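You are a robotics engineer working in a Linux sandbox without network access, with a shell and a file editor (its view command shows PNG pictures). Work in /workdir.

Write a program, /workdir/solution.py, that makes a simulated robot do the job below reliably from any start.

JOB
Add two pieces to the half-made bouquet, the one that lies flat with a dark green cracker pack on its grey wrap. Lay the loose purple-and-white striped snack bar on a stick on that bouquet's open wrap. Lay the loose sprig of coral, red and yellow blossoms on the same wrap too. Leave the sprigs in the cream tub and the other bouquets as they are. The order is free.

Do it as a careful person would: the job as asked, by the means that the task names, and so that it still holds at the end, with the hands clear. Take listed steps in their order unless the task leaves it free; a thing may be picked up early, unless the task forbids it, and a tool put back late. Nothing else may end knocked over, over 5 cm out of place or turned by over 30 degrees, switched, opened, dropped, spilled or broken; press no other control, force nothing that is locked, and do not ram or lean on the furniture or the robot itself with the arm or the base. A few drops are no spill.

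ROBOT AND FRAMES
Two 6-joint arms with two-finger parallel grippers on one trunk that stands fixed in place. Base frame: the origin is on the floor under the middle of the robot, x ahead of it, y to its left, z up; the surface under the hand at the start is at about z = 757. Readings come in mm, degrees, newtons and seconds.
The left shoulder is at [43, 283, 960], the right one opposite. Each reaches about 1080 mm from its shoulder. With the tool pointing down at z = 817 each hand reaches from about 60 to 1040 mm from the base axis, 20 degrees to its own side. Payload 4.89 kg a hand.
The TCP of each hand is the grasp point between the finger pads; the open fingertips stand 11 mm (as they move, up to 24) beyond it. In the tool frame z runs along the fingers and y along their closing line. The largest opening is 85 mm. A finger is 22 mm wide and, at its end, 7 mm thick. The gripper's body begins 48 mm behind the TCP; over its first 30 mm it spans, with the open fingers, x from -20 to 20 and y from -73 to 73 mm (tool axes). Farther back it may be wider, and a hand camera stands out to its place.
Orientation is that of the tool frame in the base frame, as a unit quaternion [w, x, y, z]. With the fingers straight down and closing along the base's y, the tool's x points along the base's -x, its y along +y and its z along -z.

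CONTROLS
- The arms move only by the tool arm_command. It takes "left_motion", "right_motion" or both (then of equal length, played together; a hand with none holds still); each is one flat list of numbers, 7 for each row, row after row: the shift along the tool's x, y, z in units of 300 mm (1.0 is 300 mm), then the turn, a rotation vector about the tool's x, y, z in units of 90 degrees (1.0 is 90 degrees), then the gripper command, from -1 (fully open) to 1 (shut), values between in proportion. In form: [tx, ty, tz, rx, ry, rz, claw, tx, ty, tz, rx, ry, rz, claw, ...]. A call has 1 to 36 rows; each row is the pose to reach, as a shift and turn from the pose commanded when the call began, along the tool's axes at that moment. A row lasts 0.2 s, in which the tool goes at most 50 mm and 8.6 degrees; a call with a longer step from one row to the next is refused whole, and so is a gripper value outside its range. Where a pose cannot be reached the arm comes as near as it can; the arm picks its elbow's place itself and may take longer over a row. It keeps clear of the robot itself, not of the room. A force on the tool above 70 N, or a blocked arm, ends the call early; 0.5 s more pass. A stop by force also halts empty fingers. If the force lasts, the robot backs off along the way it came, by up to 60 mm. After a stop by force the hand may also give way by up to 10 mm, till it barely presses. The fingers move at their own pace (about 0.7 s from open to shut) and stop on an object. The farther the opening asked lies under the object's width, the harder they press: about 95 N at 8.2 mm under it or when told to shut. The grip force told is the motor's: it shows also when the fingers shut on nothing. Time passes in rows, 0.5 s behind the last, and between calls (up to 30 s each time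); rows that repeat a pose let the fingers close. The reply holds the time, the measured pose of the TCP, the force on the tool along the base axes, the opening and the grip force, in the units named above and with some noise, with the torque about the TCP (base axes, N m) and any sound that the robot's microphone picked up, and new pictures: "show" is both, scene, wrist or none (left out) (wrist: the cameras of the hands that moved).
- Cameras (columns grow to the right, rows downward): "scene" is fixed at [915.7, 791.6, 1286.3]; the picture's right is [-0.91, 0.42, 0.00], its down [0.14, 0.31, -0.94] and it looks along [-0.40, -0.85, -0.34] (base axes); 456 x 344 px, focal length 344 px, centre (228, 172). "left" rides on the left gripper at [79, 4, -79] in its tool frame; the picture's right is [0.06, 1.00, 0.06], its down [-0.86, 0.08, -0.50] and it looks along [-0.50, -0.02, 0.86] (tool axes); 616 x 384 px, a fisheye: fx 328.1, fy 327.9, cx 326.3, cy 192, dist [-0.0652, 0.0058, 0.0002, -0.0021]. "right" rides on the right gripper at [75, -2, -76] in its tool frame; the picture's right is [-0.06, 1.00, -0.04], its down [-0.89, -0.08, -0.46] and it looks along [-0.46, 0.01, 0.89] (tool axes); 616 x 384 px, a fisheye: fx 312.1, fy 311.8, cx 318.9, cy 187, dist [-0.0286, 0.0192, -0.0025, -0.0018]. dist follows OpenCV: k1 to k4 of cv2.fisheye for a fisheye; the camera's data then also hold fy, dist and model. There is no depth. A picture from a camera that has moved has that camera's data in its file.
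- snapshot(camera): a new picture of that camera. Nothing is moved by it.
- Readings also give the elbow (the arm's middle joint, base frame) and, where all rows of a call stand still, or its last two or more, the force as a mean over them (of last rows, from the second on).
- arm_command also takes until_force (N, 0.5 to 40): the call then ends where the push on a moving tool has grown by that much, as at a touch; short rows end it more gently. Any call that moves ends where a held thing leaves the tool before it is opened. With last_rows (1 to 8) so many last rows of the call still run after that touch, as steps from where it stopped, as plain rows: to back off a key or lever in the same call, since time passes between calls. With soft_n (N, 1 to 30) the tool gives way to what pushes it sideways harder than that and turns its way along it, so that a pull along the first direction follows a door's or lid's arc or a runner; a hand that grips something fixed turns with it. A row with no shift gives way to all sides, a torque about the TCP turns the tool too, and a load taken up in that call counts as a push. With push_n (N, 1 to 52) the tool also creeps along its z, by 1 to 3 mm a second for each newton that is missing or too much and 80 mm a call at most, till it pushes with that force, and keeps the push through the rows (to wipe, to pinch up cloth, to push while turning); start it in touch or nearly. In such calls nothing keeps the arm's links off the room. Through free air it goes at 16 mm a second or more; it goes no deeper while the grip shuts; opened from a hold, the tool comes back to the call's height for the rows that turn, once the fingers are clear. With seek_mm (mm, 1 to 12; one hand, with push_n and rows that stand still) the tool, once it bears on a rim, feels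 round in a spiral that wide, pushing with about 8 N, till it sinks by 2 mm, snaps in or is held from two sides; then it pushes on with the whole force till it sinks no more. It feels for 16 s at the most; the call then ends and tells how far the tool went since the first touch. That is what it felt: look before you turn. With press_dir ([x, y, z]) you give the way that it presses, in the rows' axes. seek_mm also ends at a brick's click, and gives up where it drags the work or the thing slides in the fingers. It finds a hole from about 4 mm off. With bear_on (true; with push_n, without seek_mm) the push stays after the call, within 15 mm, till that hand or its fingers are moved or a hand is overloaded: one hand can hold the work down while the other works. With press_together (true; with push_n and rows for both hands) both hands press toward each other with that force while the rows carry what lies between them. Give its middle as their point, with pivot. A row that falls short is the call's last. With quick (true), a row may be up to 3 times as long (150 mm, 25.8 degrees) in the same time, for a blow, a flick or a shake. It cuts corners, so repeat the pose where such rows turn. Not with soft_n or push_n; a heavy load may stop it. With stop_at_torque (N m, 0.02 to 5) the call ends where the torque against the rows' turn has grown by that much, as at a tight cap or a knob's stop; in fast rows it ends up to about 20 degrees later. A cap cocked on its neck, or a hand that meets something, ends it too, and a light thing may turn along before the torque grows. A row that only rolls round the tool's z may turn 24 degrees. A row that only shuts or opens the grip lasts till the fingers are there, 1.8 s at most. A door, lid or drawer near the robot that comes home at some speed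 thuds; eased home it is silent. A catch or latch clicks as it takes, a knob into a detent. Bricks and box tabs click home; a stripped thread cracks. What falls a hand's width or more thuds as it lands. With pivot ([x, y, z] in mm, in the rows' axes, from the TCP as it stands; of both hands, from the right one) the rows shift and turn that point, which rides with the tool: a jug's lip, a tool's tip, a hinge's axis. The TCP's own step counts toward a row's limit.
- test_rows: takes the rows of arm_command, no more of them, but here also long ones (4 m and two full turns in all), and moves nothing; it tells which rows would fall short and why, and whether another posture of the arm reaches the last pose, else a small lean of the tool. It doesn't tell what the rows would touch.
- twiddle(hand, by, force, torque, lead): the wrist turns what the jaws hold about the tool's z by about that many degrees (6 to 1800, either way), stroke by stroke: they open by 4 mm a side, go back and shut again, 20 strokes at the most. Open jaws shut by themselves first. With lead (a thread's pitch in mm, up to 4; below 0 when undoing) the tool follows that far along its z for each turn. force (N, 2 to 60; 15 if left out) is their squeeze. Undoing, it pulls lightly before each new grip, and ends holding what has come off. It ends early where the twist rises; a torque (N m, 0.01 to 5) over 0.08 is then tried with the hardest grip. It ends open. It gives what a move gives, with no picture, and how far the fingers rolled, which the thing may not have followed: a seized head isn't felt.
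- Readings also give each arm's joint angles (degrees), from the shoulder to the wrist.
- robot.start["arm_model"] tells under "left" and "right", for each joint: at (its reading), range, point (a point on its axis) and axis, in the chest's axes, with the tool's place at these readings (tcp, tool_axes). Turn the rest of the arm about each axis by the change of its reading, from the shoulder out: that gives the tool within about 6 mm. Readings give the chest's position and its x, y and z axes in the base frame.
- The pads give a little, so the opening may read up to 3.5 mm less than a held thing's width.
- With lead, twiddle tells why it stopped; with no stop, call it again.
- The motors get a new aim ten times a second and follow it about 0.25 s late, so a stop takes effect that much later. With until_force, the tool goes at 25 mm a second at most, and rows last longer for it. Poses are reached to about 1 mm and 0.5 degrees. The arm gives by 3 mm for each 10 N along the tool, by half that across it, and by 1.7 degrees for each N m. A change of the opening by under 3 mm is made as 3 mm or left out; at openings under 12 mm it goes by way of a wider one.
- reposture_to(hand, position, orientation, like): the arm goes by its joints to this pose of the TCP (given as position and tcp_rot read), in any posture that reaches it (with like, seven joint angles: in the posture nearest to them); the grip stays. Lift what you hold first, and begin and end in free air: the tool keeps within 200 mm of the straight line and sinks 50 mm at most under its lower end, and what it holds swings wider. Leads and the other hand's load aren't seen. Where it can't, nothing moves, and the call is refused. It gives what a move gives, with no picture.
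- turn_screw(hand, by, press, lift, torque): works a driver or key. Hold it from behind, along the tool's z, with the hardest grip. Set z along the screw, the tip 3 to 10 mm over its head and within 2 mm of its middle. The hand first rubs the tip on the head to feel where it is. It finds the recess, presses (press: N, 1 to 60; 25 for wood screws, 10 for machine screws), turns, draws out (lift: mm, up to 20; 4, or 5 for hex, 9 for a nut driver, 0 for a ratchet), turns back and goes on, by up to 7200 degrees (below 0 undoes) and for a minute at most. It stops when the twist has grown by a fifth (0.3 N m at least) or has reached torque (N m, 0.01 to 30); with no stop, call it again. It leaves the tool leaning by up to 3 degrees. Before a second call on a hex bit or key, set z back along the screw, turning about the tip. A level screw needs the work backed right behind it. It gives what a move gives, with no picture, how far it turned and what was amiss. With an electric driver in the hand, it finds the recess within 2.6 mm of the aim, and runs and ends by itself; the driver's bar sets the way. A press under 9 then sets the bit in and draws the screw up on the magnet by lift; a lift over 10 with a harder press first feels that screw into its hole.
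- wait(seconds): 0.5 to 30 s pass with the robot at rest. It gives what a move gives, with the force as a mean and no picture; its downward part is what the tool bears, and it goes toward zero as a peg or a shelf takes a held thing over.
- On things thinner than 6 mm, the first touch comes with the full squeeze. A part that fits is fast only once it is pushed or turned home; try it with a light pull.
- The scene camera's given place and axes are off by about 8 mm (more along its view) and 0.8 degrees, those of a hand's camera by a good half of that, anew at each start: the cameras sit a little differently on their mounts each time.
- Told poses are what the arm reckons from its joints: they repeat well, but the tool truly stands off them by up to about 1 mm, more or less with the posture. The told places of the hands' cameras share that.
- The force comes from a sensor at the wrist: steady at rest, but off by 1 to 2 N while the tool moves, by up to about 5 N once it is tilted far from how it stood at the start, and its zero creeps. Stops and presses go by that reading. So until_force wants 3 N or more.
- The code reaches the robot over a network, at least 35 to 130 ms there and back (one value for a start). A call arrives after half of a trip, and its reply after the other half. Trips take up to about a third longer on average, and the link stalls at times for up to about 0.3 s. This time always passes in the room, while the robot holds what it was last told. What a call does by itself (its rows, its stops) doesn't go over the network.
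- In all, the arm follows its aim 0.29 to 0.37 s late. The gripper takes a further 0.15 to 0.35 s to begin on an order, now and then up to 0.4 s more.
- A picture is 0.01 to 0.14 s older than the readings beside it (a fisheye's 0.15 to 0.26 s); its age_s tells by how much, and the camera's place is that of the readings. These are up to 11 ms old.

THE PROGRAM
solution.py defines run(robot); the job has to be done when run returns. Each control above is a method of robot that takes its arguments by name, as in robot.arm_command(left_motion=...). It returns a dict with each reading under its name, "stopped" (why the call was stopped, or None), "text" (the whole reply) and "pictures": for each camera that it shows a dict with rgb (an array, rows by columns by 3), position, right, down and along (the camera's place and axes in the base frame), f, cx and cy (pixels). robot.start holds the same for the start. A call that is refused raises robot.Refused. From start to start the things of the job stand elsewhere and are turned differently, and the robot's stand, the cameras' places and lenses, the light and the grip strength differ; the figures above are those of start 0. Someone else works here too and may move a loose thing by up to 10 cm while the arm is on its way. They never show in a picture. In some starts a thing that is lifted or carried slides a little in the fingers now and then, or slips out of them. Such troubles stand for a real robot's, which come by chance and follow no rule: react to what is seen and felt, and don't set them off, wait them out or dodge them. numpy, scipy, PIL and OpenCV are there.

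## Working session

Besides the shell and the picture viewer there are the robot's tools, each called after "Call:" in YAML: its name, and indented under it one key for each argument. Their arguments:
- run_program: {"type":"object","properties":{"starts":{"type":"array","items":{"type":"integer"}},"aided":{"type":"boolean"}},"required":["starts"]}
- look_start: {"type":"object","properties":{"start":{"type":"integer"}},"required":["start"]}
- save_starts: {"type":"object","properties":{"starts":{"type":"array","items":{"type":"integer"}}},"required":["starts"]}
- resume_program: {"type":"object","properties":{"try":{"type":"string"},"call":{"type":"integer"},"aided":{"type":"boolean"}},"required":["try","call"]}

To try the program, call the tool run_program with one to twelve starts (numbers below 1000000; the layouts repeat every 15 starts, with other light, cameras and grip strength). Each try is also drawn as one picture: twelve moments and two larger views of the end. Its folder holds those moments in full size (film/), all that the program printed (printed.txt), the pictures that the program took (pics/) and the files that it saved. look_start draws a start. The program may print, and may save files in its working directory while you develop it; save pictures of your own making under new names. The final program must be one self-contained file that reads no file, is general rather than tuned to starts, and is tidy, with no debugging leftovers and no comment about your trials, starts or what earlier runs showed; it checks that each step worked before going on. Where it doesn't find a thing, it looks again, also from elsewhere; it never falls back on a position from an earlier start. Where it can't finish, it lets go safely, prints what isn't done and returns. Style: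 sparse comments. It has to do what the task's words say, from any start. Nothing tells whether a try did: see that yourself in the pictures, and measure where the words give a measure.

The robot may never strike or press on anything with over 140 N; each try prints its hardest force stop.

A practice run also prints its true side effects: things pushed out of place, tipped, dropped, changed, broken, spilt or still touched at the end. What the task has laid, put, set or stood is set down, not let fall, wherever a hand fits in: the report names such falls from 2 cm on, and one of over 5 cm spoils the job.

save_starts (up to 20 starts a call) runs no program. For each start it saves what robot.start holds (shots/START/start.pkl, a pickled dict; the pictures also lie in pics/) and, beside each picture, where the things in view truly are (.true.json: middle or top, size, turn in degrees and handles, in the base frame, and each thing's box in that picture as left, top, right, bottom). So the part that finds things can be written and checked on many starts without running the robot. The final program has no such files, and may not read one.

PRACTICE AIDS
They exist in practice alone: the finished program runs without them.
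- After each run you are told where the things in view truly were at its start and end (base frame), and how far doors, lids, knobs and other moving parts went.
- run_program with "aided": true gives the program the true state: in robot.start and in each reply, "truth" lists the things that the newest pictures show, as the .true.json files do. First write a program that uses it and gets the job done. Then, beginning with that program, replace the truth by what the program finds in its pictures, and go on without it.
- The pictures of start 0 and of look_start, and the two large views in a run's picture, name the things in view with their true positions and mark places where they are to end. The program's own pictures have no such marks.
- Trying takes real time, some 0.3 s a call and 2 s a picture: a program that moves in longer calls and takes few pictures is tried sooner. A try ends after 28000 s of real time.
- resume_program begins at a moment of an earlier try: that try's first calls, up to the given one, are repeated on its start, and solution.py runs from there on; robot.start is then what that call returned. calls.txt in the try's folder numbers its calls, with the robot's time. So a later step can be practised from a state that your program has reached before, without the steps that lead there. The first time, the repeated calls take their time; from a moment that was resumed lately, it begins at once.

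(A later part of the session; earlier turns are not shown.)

```bash
cd /workdir && cat src/c_find.py
```

```text
# --------------------------------------------------------- finding things

WOOD, MAT, WRAP, BLUSH = (92, 82, 76), (112, 96, 114), (172, 156, 150), (220, 197, 184)
PAPER, PURPLE = (203, 212, 203), (150, 118, 142)
CORAL, RED, YELLOW, LEAF = (215, 115, 95), (200, 48, 45), (200, 170, 50), (92, 130, 50)
FAINT_STICK = 0.1
GROUND_RANGE = (-0.8, -0.3, -0.2), (0.25, 0.05, 0.05)

# z: the height of the top; tone: how the camera sees its wood; scale: the size of things.
Table = namedtuple("Table", "z tone scale")


class Pattern:
    """A thing's look from above, painted from patches of (outline, height, colour).

    A patch of WOOD stands for any dark ground.
    """

    def __init__(self, patches, cell=4, brightness=1.0, in_sight=0.55):
        self.cell, self.in_sight = cell, in_sight
        self.weights = np.float32([brightness, 1.3, 1.0])
        self.radius = int(max(np.hypot(*np.transpose(patch[0])).max() for patch in patches)) + 1
        canvas = np.zeros((2 * self.radius + 1, 2 * self.radius + 1, 6), np.float32)
        for outline, height, rgb in patches:
            mask = np.zeros(canvas.shape[:2], np.uint8)
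            cv2.fillPoly(mask, [np.int32(np.round(outline)) + self.radius], 1)
            canvas[mask > 0] = (*(tones(rgb) - tones(WOOD)), rgb == WOOD, height, 1)
        rows, columns = np.multiply(np.nonzero(canvas[::cell // 2, ::cell // 2, 5]), cell // 2)
        soft = cv2.GaussianBlur(canvas, (0, 0), SOFTNESS)[rows, columns]
        soft /= soft[:, 5:]
        self.points = np.column_stack([columns, rows]) - self.radius
        self.tones, self.heights = self.weights * soft[:, :3], soft[:, 4]
        self.leeway = [soft[:, 3:4] * self.weights * limit for limit in GROUND_RANGE]

    @staticmethod
    def likeness(painted, mean, square, cross):
        """1 for a perfect match, from the moments of the tones that were seen."""
        offset = ((mean - painted.mean(0)) ** 2).sum(-1)
        return (2 * cross - 0.3 * offset) / (square - (mean ** 2).sum(-1) + painted.var(0).sum())

    def score(self, view, table, seen):
        points = np.column_stack([seen.outer(self.points), table.z + table.scale * self.heights])
        found, clear = view.sample(points[None])
        if clear.mean() < self.in_sight:
            return -1.0
        found = self.weights * (found - table.tone)
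        found -= np.clip(found - self.tones, *self.leeway)
        found, painted = found[clear], self.tones[clear[0]]
        cross = (found * (painted - painted.mean(0))).sum(1).mean()
        likeness = self.likeness(painted, found.mean(0), (found ** 2).sum(1).mean(), cross)
        return likeness - 0.2 * (1 - clear.mean()) - 2 * np.log(seen.scale / table.scale) ** 2

    def guesses(self, view, table, centre, radius, allowed):
        reach = int(self.radius * table.scale / self.cell) + 1
        points = grid(centre, table.z + self.heights.mean(), radius + reach * self.cell, self.cell)
        found, clear = view.sample(points)
        found = self.weights * (found - table.tone) * clear[..., None]
        layers = np.dstack([found, (found ** 2).sum(-1), found])
        paint = np.column_stack([np.ones((len(self.tones), 4)), self.tones - self.tones.mean(0)])
        angles, scores = np.arange(0, 360, 12), []
        for angle in angles:
            cells = np.int32(np.round(reach - self.points @ frame(angle) * table.scale / self.cell))
            kernel = np.zeros((2 * reach + 1, 2 * reach + 1, 7), np.float32)
            np.add.at(kernel, (cells[:, 1], cells[:, 0]), paint / len(paint))
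            sums = fftconvolve(layers, kernel, "same", axes=(0, 1))
            scores.append(self.likeness(self.tones, sums[..., :3], sums[..., 3],
                                        sums[..., 4:].sum(-1)))
        places = points[..., :2]
        wanted = (np.linalg.norm(places - centre, axis=-1) <= radius) & allowed(places)
        best = np.where(wanted, np.max(scores, 0), -1)
        for _ in range(3):
            row, column = np.unravel_index(best.argmax(), best.shape)
            if best[row, column] < 0.2:
                return
            angle = angles[np.argmax([score[row, column] for score in scores])]
            yield Seen(places[row, column], angle, table.scale, 0, self)
            best[np.linalg.norm(places - places[row, column], axis=-1) < 25] = -1

    def refine(self, view, table, guess):
        def moved(change):
            return guess._replace(xy=guess.xy + change[:2], angle=guess.angle + change[2],
                                  scale=guess.scale * np.exp(change[3] / 100))

        simplex = np.vstack([np.zeros(4), 4 * np.eye(4)])
        fit = minimize(lambda change: -self.score(view, table, moved(change)), simplex[0],
                       method="Nelder-Mead",
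                       options={"initial_simplex": simplex, "xatol": 0.3, "fatol": 0.002})
        return moved(fit.x)._replace(score=-fit.fun)

    def match(self, view, table, centre, radius, allowed=lambda places: True):
        return [self.refine(view, table, guess)
                for guess in self.guesses(view, table, centre, radius, allowed)]


def best_of(fits, least):
    return max((fit for fit in fits if fit.score >= least), key=lambda fit: fit.score, default=None)


def disc(x, y, radius):
    return [(x, y) + radius * unit(angle) for angle in range(0, 360, 30)]


def sprig_side(side):
    spots = [(5, 0, 56, WOOD), (6, -15, 11, LEAF), (-14, -25, 8, LEAF), (-30, -19, 7, LEAF),
             (31, 0, 19, CORAL), (47, -4, 7, YELLOW), (24, 25, 9, YELLOW), (0, 23, 8, YELLOW),
             (-27, 22, 9, RED), (13, 17, 8, RED), (-5, 8, 7, RED)]
    return Pattern([(disc(x, side * y, radius), 17, rgb) for x, y, radius, rgb in spots],
                   brightness=0.0)


BAR_OUTLINE = box(-53, 53, -19, 19)
BAR_FRONT = Pattern([(box(-62, 62, -28, 28), 9, WOOD), (BAR_OUTLINE, 9, PAPER),
                     (box(-15, 15, -18, 18), 12, PURPLE)], brightness=0.4)
BAR_BACK = Pattern([(box(-68, 68, -34, 34), 8, WOOD), (BAR_OUTLINE, 8, (238, 232, 224))])
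SPRIG_SIDES = [sprig_side(1), sprig_side(-1)]

WRAP_OUTLINE = [(-107, 68), (25, 78), (48, 99), (147, 90), (80, -17), (65, -106), (-22, -104),
                (-105, -28)]
HANDLE_OUTLINE = [(-135, -80), (-75, -20), (-42, -60), (-101, -118)]
BOUQUET = Pattern([
    ([(-122, 10), (-122, 82), (20, 90), (20, 10)], 4, MAT),
    (WRAP_OUTLINE, 5, WRAP),
    ([(-60, -58), (-30, -54), (80, -17), (65, -106), (-22, -104)], 11, BLUSH),
    (HANDLE_OUTLINE, 30, BLUSH),
    ([(-100, -47), (-91, -43), (-58, -80), (-66, -88), (-88, -80)], 35, (135, 60, 135)),
    ([(-40, 42), (67, 54), (74, -17), (-36, -27)], 11, (60, 85, 58)),
    ([(-30, 38), (4, 41), (8, -16), (-26, -20)], 14, (220, 208, 188)),
    ([(13, 30), (35, 33), (36, 44), (54, 45), (59, -10), (40, -13), (38, -6), (16, -5)], 14,
     (195, 175, 125)),
], cell=6, in_sight=0.3)

CASE_OUTLINE, TUB_OUTLINE = box(-82, 82, -51, 51), box(-124, 124, -92, 92)
CASE = Pattern([(box(-92, 92, -61, 61), 67, WOOD), (CASE_OUTLINE, 67, (232, 226, 215)),
                (box(-71, 71, -40, 41), 67, (136, 122, 114)),
                (box(-47, 49, -9, 23), 72, (235, 120, 70)),
                (box(-38, 40, -9, 13), 67, (136, 122, 114))], cell=6)
TUB = Pattern([(box(-145, 145, -112, 80), 94, MAT), (TUB_OUTLINE, 94, (232, 225, 180)),
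               (box(-116, 116, -84, 84), 94, (180, 170, 115)),
               (disc(0, -20, 58), 45, (95, 135, 52))], cell=8, in_sight=0.75)


def stick_contrast(view, table, bar):
    """How clearly a pale stick leaves the bar's rear end."""
    along, aside = np.meshgrid(np.arange(-140, -62, 2), np.arange(-16, 17))
    points = np.dstack([bar.outer(np.dstack([along, aside])), np.full(along.shape, table.z + 4)])
    found, clear = view.sample(points)
    pale = cv2.blur(found[..., 0] + found[..., 2], (5, 1))[:, clear[8:-8].all(0)]
    if pale.shape[1] < 8:
        return FAINT_STICK
    return np.median((pale[6:-6] - np.maximum(pale[:-12], pale[12:])).max(0))


class Bar:
    """Its frame lies in the middle of the packet and points away from the stick."""
    name = "snack bar"
    outline = [(54, 20), (0, 20), (-54, 20), (-110, 3), (-164, 0), (-110, -3), (-54, -20),
               (0, -20), (54, -20)]
    core = [(0, 0), (-54, 0)]
    height, width, grip_at, open_gap = 22, 39.5, 0, 60
    seen, misses = None, 0

    @staticmethod
    def fits(view, table, *region):
        for pattern, handicap in ((BAR_FRONT, 0.0), (BAR_BACK, 0.25)):
            for fit in pattern.match(view, table, *region):
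                ways = [fit, fit._replace(angle=fit.angle + 180)]
                sticks = [stick_contrast(view, table, way) for way in ways]
                bonus = min(max(sticks) - FAINT_STICK, 0.2)
                yield ways[np.argmax(sticks)]._replace(score=fit.score + bonus - handicap - 0.1)

    @staticmethod
    def spots(head_first):
        """Where the grip point may come to lie in the bouquet's frame, best first."""
        ahead, left = (30, 22) if head_first else (-42, 16)
        return [(ahead - short, left) for short in range(0, 25, 4)]


class Sprig:
    """Its frame points from the stem to the coral blossom."""
    name = "blossom sprig"
    outline = [(54, 0), (30, 33), (-15, 38), (-60, 20), (-60, -20), (-15, -38), (30, -33)]
    core = [(0, 0), (20, 0)]
    height, width, grip_at, open_gap = 34, 24, 8, 85
    seen, misses = None, 0

    @staticmethod
    def fits(view, table, *region):
        return [fit for side in SPRIG_SIDES for fit in side.match(view, table, *region)]

    @staticmethod
    def spots(head_first):
        return [((10 if head_first else 0) - short, -38) for short in range(0, 61, 4)]
```

```bash
cd /workdir && cat src/d_arm.py
```

```text
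# ------------------------------------------------------------------ arms

FULL_GAP = 85.0
TOUCH_FORCE = 4.0
HAND_LENGTH, WRIST_LINK, WRIST_OFFSET = 242.0, 100.0, 134.0
MIN_STRETCH, MAX_STRETCH = 215.0, 811.0
ROLL_MARGIN = 10.0
TURNING_SPOT = (450.0, 20.0)


def tool_axes(pose):
    turn = Rotation.from_euler("ZYX", [pose.heading, -pose.lean, 180], degrees=True)
    return turn.as_matrix()


def tcp_offset(heading, lean):
    cos, sin = unit(lean)
    return np.append(-12 * sin * unit(heading), 24 * cos + 11 * sin)


def tcp(pose):
    return np.array(pose[:3]) + tcp_offset(pose.heading, pose.lean)


def apart(one, other):
    """The shift and the turn between two poses."""
    return (np.linalg.norm(tcp(one) - tcp(other)),
            np.hypot(signed(one.heading - other.heading), one.lean - other.lean))


def tip_rise(gap, lean):
    """How much higher the fingertips stand at this opening than when shut."""
    return (57 - np.sqrt(57 ** 2 - (gap / 2 - 5.5) ** 2)) * unit(lean)[0]


def hand_points(pose, gap):
    """Outer corners of the fingers and of the gripper's body."""
    half = np.array([(-11, gap / 2 + 8, 24), (-20, gap / 2 + 26, -25), (20, gap / 2 + 26, -25),
                     (-20, gap / 4 + 52, -50), (-42, 42, -85), (-45, 42, -140), (-45, 42, -200)])
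    return tcp(pose) + np.vstack([half, half * (1, -1, 1)]) @ tool_axes(pose).T


class Arm:
    def __init__(self, robot, side):
        self.robot, self.side = robot, side
        self.state = robot.start
        self.asked_gap = FULL_GAP
        self.mount = np.zeros(6)
        self.shoulder = np.add(robot.start["chest position"],
                               robot.start["arm_model"][side]["point"][0])

    @property
    def gap(self):
        return self.state[self.side + "_finger_gap"]

    def measured(self):
        axes = Rotation.from_quat(np.roll(self.state[self.side + "_tcp_rot"], -1)).as_matrix()
        return np.array(self.state[self.side + "_position"], float), axes

    @property
    def pose(self):
        position, axes = self.measured()
        heading = bearing(axes[:, 1]) + 90
        lean = bearing([-axes[2, 2], axes[:2, 2] @ unit(heading)])
        return Pose(*(position - tcp_offset(heading, lean)), heading, lean)

    def posture(self, pose):
        """The bearing of the arm's plane and the distance from shoulder to wrist."""
        along = tool_axes(pose)[:, 2]
        wrist = tcp(pose) - HAND_LENGTH * along - self.shoulder
        skew = np.degrees(np.arcsin(min(1.0, WRIST_OFFSET / np.hypot(*wrist[:2]))))
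        plane = bearing(wrist) + (skew if self.side == "left" else -skew)
        normal = np.append(unit(plane + 90), 0)
        link = np.cross(along, normal)
        joint = wrist - (wrist @ normal) * normal - WRIST_LINK * link / np.linalg.norm(link)
        return plane, np.linalg.norm(joint)

    def reaches(self, pose):
        return MIN_STRETCH <= self.posture(pose)[1] <= MAX_STRETCH

    def roll(self, pose):
        return (pose.heading - self.posture(pose)[0]) % 360

    def unwound(self, pose):
        """The same pose, its heading counted on from the end of the wrist's roll."""
        return pose._replace(heading=self.posture(pose)[0] + self.roll(pose))

    def within_roll(self, pose):
        plane = self.posture(pose)[0]
        roll = np.clip(pose.heading - plane, ROLL_MARGIN, 360 - ROLL_MARGIN)
        return pose._replace(heading=plane + roll)

    def path(self, waypoints, step=45, turn=8):
        """Poses along straight lines, no more than a step and a turn apart."""
        last = self.unwound(self.pose)
        poses, latest = [last], last
        for goal in map(self.unwound, waypoints):
            change = np.subtract(goal, last)
            size = max(np.linalg.norm(change[:3]) / step, np.hypot(*change[3:]) / turn)
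            for values in np.linspace(last, goal, int(8 * size) + 2)[1:]:
                pose = self.within_roll(Pose(*values))
                if np.any(np.greater(apart(pose, poses[-1]), (step, turn))):
                    poses.append(latest)
                latest = pose
            last = goal
        return poses[1:] + [latest]

    def rows(self, poses):
        position, axes = self.measured()
        rows, last = [], np.zeros(3)
        for pose in poses:
            turn = Rotation.from_matrix(axes.T @ tool_axes(pose)).as_rotvec(degrees=True)
            if np.linalg.norm(last) > 90 and turn @ last < 0:  # past half a turn
                turn *= 1 - 360 / np.linalg.norm(turn)
            rows += [*(axes.T @ (tcp(pose) - position) / 300), *(turn / 90), self.claw()]
            last = turn
        return {self.side + "_motion": [float(value) for value in rows]}

    def claw(self):
        return float(1 - 2 * self.asked_gap / FULL_GAP)

    def can_follow(self, *waypoints):
        try:
            reply = self.robot.test_rows(**self.rows(self.path(waypoints, 120, 25)))
        except self.robot.Refused:
            return False
        return "every row is in reach" in reply["text"]

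    def route(self, *waypoints):
        """The waypoints, if need be after a turn where the arm has room; None if out of reach."""
        spot = waypoints[0]._replace(x=TURNING_SPOT[0], y=TURNING_SPOT[1])
        plane = self.posture(spot._replace(lean=0))[0]
        detour = [spot._replace(heading=plane + np.clip(self.roll(pose), 30, 330))
                  for pose in (self.pose, waypoints[0])]
        for route in ([*waypoints], [*detour, *waypoints]):
            if self.can_follow(*route):
                return route
        return None

    def go(self, *waypoints, step=45, **options):
        """True if the hand came to the last waypoint without a stop."""
        poses = self.path(waypoints, step)
        for first in range(0, max(len(poses) - 1, 1), 35):
            part = poses[first:first + 36]
            self.state = self.robot.arm_command(**self.rows(part), **options)
            if self.state["stopped"] or np.any(np.greater(apart(self.pose, part[-1]), (10, 4))):
                return False
        return True

    def go_to_height(self, z, **options):
        return self.go(self.pose._replace(z=z), **options)

    def rise_to(self, z, **options):
        return self.pose.z > z - 3 or self.go_to_height(z, **options)

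    def feel_down(self, z, step=2.5):
        """True if the hand touched something on its way down to z."""
        self.go_to_height(z, step=step, until_force=TOUCH_FORCE)
        return bool(self.state["stopped"])

    def jaws(self, gap):
        self.asked_gap = float(np.clip(gap, 0, FULL_GAP))
        row = [0.0] * 6 + [self.claw()]
        self.state = self.robot.arm_command(**{self.side + "_motion": row * 2})

    def holds(self):
        return self.gap > self.asked_gap + 1 and self.state[self.side + "_finger_force"] > 8

    def look(self, table_z):
        self.state = self.robot.wait(seconds=0.5)
        picture = self.robot.snapshot(camera=self.side)["pictures"][self.side]
        return View(picture, *self.measured(), self.gap, self.mount, table_z)
```

```bash
cd /workdir && cat src/e_job.py; cat dev/hook.py
```

```text
# --------------------------------------------------------------- the job

LEFT_PARK = Pose(400, 620, 1280, 180, 0)
SURVEY = [Pose(450, -200, 1075, 180, 25), Pose(450, 220, 1075, 160, 25),
          Pose(600, 0, 1050, 100, 0), Pose(560, -100, 1000, 60, 45), Pose(800, -60, 1020, 40, 30)]

# Heights of the fingertips above the table.
CARRY_HEIGHT, HOVER_HEIGHT, LOOK_HEIGHT = 40, 115, 160

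# The lane between the tub and the clutter, in the bouquet's frame, with extra heading.
LANE = [((-420, 90), 30), ((-300, 10), 8), ((-80, 10), 0)]

SURE, PLAUSIBLE = 0.64, 0.42

Grasp = namedtuple("Grasp", "pose head_first")


class Job:
    def __init__(self, robot):
        self.arm, self.idle_arm = Arm(robot, "right"), Arm(robot, "left")
        self.bar, self.sprig = self.pieces = Bar(), Sprig()
        self.table = self.bouquet = None
        self.tall_things, self.carry_height = [], CARRY_HEIGHT
        self.taken_from = None

    def look_from(self, pose):
        route = self.arm.route(pose)
        if route:
            self.arm.go(*route)
        return self.arm.look(self.table.z if self.table else np.mean(TABLE_RANGE))

    def survey(self):
        self.idle_arm.go(LEFT_PARK)
        views = [self.look_from(pose) for pose in SURVEY]
        self.arm.mount[:], z = calibrate(views)
        wood, clear = views[0].sample(grid((400, 0), z, 130, 4))
        self.table = Table(z, np.median(wood[clear], 0), 0.95)

        self.find_bouquet(views[-1])
        self.table = self.table._replace(scale=self.bouquet.scale)
        for pattern, outline, height in ((CASE, CASE_OUTLINE, 80), (TUB, TUB_OUTLINE, 96)):
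            seen = best_of([fit for view in views
                            for fit in pattern.match(view, self.table, view.origin[:2], 380)], 0.45)
            if seen:
                self.tall_things.append((seen.outer(outline), height * self.table.scale))
            else:
                self.carry_height = HOVER_HEIGHT
        for piece in self.pieces:
            self.find(piece, views, 380, SURE)

    def find_bouquet(self, view):
        elsewhere = (self.look_from(SURVEY[-1]._replace(x=820, y=y, heading=50))
                     for y in (-200, 40))
        for view in chain([view], elsewhere):
            self.bouquet = best_of(BOUQUET.match(view, self.table, view.origin[:2], 380), 0.52)
            if self.bouquet:
                return
        raise GiveUp("the half-made bouquet was not found")

    def follow_bouquet(self, view):
        """True if the bouquet is seen about where it was; the pieces on it are left out."""
        for piece in self.pieces:
            if piece.seen:
                view.hide(np.insert(piece.seen.outer(piece.outline), 2, self.table.z + 22, axis=1))
        fits = [BOUQUET.refine(view, self.table, self.bouquet),
                *BOUQUET.match(view, self.table, self.bouquet.xy, 120)]
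        fits = [fit for fit in fits if abs(signed(fit.angle - self.bouquet.angle)) < 50
                and (fit.score > 0.52 or np.linalg.norm(fit.xy - self.bouquet.xy) < 20)]
        seen = best_of(fits, 0.3)
        if seen:
            self.bouquet = seen._replace(scale=self.table.scale)
        return bool(seen)

    def may_be_loose(self, places):
        """Places in the tub, on the case and among the other bouquets are ruled out."""
        local = self.bouquet.inner(places)
        free = (local[..., 0] < -80) | (depth_in(WRAP_OUTLINE, local) > -40)
        for outline, _ in self.tall_things:
            free &= depth_in(outline, places) < -5
        return free & (depth_in(HANDLE_OUTLINE, local) < 0)

    def find(self, piece, views, radius, least, centre=None, raised=0):
        ground = self.table._replace(z=self.table.z + raised)
        fits = [fit for view in views for fit in piece.fits(
            view, ground, view.origin[:2] if centre is None else centre, radius, self.may_be_loose)]
        seen = best_of(fits, least)
        piece.seen = seen and seen._replace(scale=self.table.scale)
        return piece.seen

    def search(self, piece):
        self.arm.asked_gap = FULL_GAP
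        self.arm.rise_to(self.table.z + LOOK_HEIGHT)
        if self.find(piece, [self.arm.look(self.table.z)], 220, SURE):
            return True
        return any(self.find(piece, [self.look_from(pose)], 380, SURE) for pose in SURVEY[::-1])

    def on_wrap(self, piece):
        if not piece.seen:
            return False
        return depth_in(WRAP_OUTLINE, self.bouquet.inner(piece.seen.outer(piece.core))).min() > 20

    def over_bouquet(self, local, height, lean, turn=0):
        pose = Pose(*self.bouquet.outer(local), self.table.z + height, self.bouquet.angle, lean)
        heading = max(signed(pose.heading) + 12, self.arm.posture(pose)[0] + 13)
        return pose._replace(heading=heading + turn)

    def laying_pose(self, piece, grasp):
        """The rank and the pose of the best spot that is in reach with this grasp."""
        for rank, spot in enumerate(piece.spots(grasp.head_first)):
            pose = self.over_bouquet(spot, 0, grasp.pose.lean)
            if self.arm.reaches(pose) and self.arm.reaches(pose._replace(z=pose.z + 60)):
                return rank, pose
        return None, None

    def lift_needed(self, points, things, margin):
        """How far the points have to rise to clear the things by the margin."""
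        lifts = [(self.table.z + height + margin - points[:, 2])
                 [depth_in(outline, points[:, :2]) > -margin] for outline, height in things]
        return np.concatenate([[0], *lifts]).max()

    def choose_grasp(self, piece):
        """The best grasp that is in reach, and the route to hover over it."""
        arm, options = self.arm, []
        xy = piece.seen.outer((piece.grip_at + (0, 0, 14, -14)[piece.misses % 4], 0))
        for head_first, skew, lean in product((True, False), (0, -12, 12), (30, 36, 42, 48)):
            heading = piece.seen.angle + skew + (0 if head_first else 180)
            grasp = Grasp(Pose(*xy, self.table.z, heading, lean), head_first)
            roll, rank = arm.roll(grasp.pose), self.laying_pose(piece, grasp)[0]
            if rank is None or abs(signed(roll)) < ROLL_MARGIN or not arm.reaches(grasp.pose):
                continue
            blocked = self.lift_needed(hand_points(grasp.pose, piece.open_gap), self.tall_things, 4)
            cost = ((roll / 20) ** 2 + 0.3 * abs(roll - arm.roll(arm.pose)) + 220 * (not head_first)
                    + 20 * abs(skew) + 5 * lean + 12 * rank + 30 * blocked)
            options.append((cost, grasp))
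        for _, grasp in sorted(options):
            route = arm.route(grasp.pose._replace(z=self.table.z + HOVER_HEIGHT), grasp.pose)
            if route:
                return grasp, route[:-1]
        return None, None

    def aim(self, piece):
        """Hovers over the piece until a close look agrees with the grasp."""
        self.arm.asked_gap = FULL_GAP
        self.arm.rise_to(self.table.z + HOVER_HEIGHT)
        for looks in range(5):
            grasp, route = self.choose_grasp(piece)
            if not grasp:
                return None
            shift, turn = apart(self.arm.pose, route[-1])
            if looks and shift < 15 and turn < 14:
                return grasp
            if not self.arm.go(*route):
                return None
            view = [self.arm.look(self.table.z)]
            if not (self.find(piece, view, 150, SURE, grasp.pose[:2])
                    or self.find(piece, view, 30, PLAUSIBLE, grasp.pose[:2])):
                return None
        return None

    def touch_down(self, pose):
        """Lowers the hand on the spot until it touches; returns the height of what it met."""
        arm = self.arm
        if not arm.go(pose._replace(z=arm.pose.z)):
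            return None
        near = self.table.z + 30
        if (arm.pose.z > near + 10 and arm.feel_down(near, 5)) or arm.feel_down(self.table.z - 22):
            return arm.pose.z + tip_rise(arm.gap, pose.lean)
        return None

    def level_bar(self, grasp):
        """The bar rocks on its stick; two fingertips on its rear seam set it level to be gripped."""
        x, y = self.bar.seen.outer((-44, 0))
        pose = grasp.pose._replace(x=x, y=y)
        if self.arm.reaches(pose):
            self.arm.jaws(19 * self.table.scale)
            self.touch_down(pose)
            self.arm.go_to_height(self.arm.pose.z + 22, step=5)

    def grip(self, piece, grasp):
        arm, pose, aimed = self.arm, grasp.pose, piece.seen
        if aimed.pattern is BAR_FRONT:
            self.level_bar(grasp)
        arm.jaws(piece.open_gap)
        floor = self.touch_down(pose)
        if floor is None:
            return False
        width = piece.width * self.table.scale
        among_clutter = np.linalg.norm(self.bouquet.inner(aimed.xy)) < 260
        arm.go_to_height(floor - tip_rise(width, pose.lean) + (3.5 if among_clutter else 1.0))

        if not self.find(piece, [arm.look(self.table.z)], 25, PLAUSIBLE, aimed.xy):
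            return False
        ahead, left = abs(aimed.inner(piece.seen.xy))
        if ahead > 14 or left > 9:
            return False
        self.taken_from = pose._replace(z=floor)
        arm.jaws(width - 11)
        askew = piece is self.bar and abs(arm.gap - width) > 5
        if arm.holds() and not askew and arm.go_to_height(floor + 25, step=15) and arm.holds():
            piece.seen = None
            return True
        piece.misses += 1
        return False

    def carry(self, piece, grasp, *waypoints):
        """Moves the held piece as low as the things on its way allow."""
        things = [*self.tall_things, (self.bouquet.outer(WRAP_OUTLINE), 34),
                  (self.bouquet.outer(HANDLE_OUTLINE), 39)]
        things += [(other.seen.outer(other.outline), other.height + 16 * self.on_wrap(other))
                   for other in self.pieces if other.seen]
        low = self.table.z + self.carry_height
        route = self.arm.route(*[pose._replace(z=low) for pose in waypoints])
        if not route:
            return False
        poses = [pose._replace(z=low) for pose in [self.arm.pose, *self.arm.path(route, 15, 5)]]
        lifts = [self.lift_needed(np.vstack([hand_points(pose, self.arm.gap),
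                                             self.held_points(piece, grasp, pose)]), things, 14)
                 for pose in poses]
        poses = [pose._replace(z=low + lift) for pose, lift in zip(poses, maximum_filter1d(lifts, 5))]
        return self.arm.rise_to(poses[0].z - 20) and self.arm.go(*poses) and self.arm.holds()

    def held_points(self, piece, grasp, pose):
        local = np.subtract(piece.outline, (piece.grip_at, 0)) * (1 if grasp.head_first else -1)
        return np.insert(pose[:2] + self.table.scale * local @ frame(pose.heading), 2, pose.z, axis=1)

    def bring(self, piece, grasp):
        """Carries the piece over its spot on the wrap."""
        arm = self.arm
        passed = min(self.bouquet.inner(grasp.pose[:2])[0] - 60, LANE[-1][0][0])
        if abs(self.bouquet.inner(grasp.pose[:2])[1]) > 120:
            passed = -np.inf
        lane = [self.over_bouquet(local, 0, grasp.pose.lean, turn)
                for local, turn in LANE if local[0] >= passed]
        if not self.carry(piece, grasp, *lane):
            return False
        for height in (0, HOVER_HEIGHT):
            if not arm.rise_to(self.table.z + height):
                return False
            view = arm.look(self.table.z)
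            view.hide(self.held_points(piece, grasp, arm.pose) + (0, 0, piece.height))
            if self.follow_bouquet(view):
                break
        spot = self.laying_pose(piece, grasp)[1]
        return arm.holds() and spot and self.carry(piece, grasp, spot)

    def set_down(self, gap):
        arm = self.arm
        if arm.pose.z < self.table.z + 50 or not arm.feel_down(self.table.z + 40, 5):
            arm.feel_down(self.table.z - 8)
        arm.jaws(gap)
        arm.go_to_height(arm.pose.z + 60, step=15)

    def put_back(self):
        """Frees the hand, leaving what it holds where that was taken."""
        arm = self.arm
        if arm.holds() and apart(arm.pose, self.taken_from)[0] > 12:
            hover = self.taken_from._replace(z=self.table.z + HOVER_HEIGHT)
            if np.linalg.norm(np.subtract(arm.pose[:2], hover[:2])) > 12 and arm.rise_to(hover.z):
                arm.go(*(arm.route(hover) or [arm.pose]))
            if arm.holds():
                self.set_down(70)
        if arm.asked_gap < 60:
            arm.jaws(60)

    def inspect(self, laid, where):
        """Looks where the pieces on the bouquet have come to rest."""
        self.arm.asked_gap = FULL_GAP
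        self.arm.rise_to(self.table.z + HOVER_HEIGHT)
        view = self.look_from(self.over_bouquet((-90, 0), LOOK_HEIGHT, 40))
        for piece in self.pieces:
            if piece is laid or self.on_wrap(piece):
                centre = where if piece is laid else piece.seen.xy
                self.find(piece, [view], 45, PLAUSIBLE, centre, raised=12)
        self.follow_bouquet(view)

    def attempt(self, piece):
        if not piece.seen and (not self.search(piece) or self.on_wrap(piece)):
            return
        grasp = self.aim(piece)
        if not grasp:
            return
        if self.grip(piece, grasp) and self.bring(piece, grasp):
            where = self.arm.pose[:2]
            self.set_down(piece.open_gap - 8)
            self.inspect(piece, where)
        else:
            self.put_back()

    def withdraw(self):
        self.put_back()
        if self.table:
            self.arm.rise_to(self.table.z + LOOK_HEIGHT)
            self.arm.go(*(self.arm.route(SURVEY[-1]) or [self.arm.pose]))


def run(robot):
    job = Job(robot)
    try:
        job.survey()
        for _, piece in product(range(3), job.pieces):
            for _ in range(4):
                if not job.on_wrap(piece):
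                    job.attempt(piece)
    except (GiveUp, robot.Refused) as reason:
        print("Stopped:", reason)
    job.withdraw()
    for piece in job.pieces:
        if not job.on_wrap(piece):
            print(f"Not done: the {piece.name} was not seen on the bouquet's wrap.")


import pickle as _pk, sys as _sys
_n = [0]; _T = {}
def _fmt(r):
    if isinstance(r, Seen): return '(%d %d a%d s%.2f)' % (*r.xy, signed(r.angle), r.score) + ('B' if r.pattern is BAR_BACK else '')
    if isinstance(r, Grasp): return '(h%d l%d %s)' % (r.pose.heading % 360, r.pose.lean, 'nat' if r.head_first else 'rev')
    return '%.1f' % r if isinstance(r, float) else str(r)[:1]
_look = Arm.look
def _saving(self, z):
    v = _look(self, z); _n[0] += 1
    for st in (self.robot.start, self.state)[_n[0] > 1:]:
        for x in st.get('truth') or []: _T[x['name']] = x
    f = _sys._getframe(1); tag = f.f_code.co_name
    if tag == 'look_from': tag = f.f_back.f_code.co_name.strip('<>')
    _pk.dump(dict(pic=v.picture, position=self.measured()[0], axes=v.axes, gap=self.gap, truth=dict(_T), z0=z), open(f'v{_n[0]:02d}_{tag}.pkl', 'wb'))
    return v
Arm.look = _saving
def _wrap(name, extra):
    f = getattr(Job, name)
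    def g(self, *a, **k):
        r = f(self, *a, **k); print(extra(self, r, *a), end='\n' if name in ('attempt', 'survey') else ' '); return r
    setattr(Job, name, g)
_why = lambda j, r: '' if r else '[t%d %s %s]' % (j.arm.state['clock'], np.int32(j.arm.pose), (j.arm.state['stopped'] or '')[30:60])
_wrap('survey', lambda j, r: 'z%.1f S%.2f bq%s tall%d' % (j.table.z, j.table.scale, _fmt(j.bouquet), len(j.tall_things)))
_wrap('find', lambda j, r, p, *a: p.name[-3:] + _fmt(r))
_wrap('follow_bouquet', lambda j, r, *a: 'bq' + (_fmt(j.bouquet) if r else 'NONE'))
_wrap('aim', lambda j, r, *a: 'aim' + _fmt(r) + _why(j, r))
_wrap('touch_down', lambda j, r, *a: 'touch' + _fmt(r and float(r - j.table.z)))
_wrap('grip', lambda j, r, *a: 'grip%s %.0fmm %.0fN' % (_why(j, r), j.arm.gap, j.arm.state['right_finger_force']))
_wrap('bring', lambda j, r, *a: 'bring%s z%d' % (_why(j, r), j.arm.pose.z - j.table.z))
_wrap('attempt', lambda j, r, p: '=> ' + (str(np.int32(j.bouquet.inner(p.seen.xy))) if p.seen else '-'))
```

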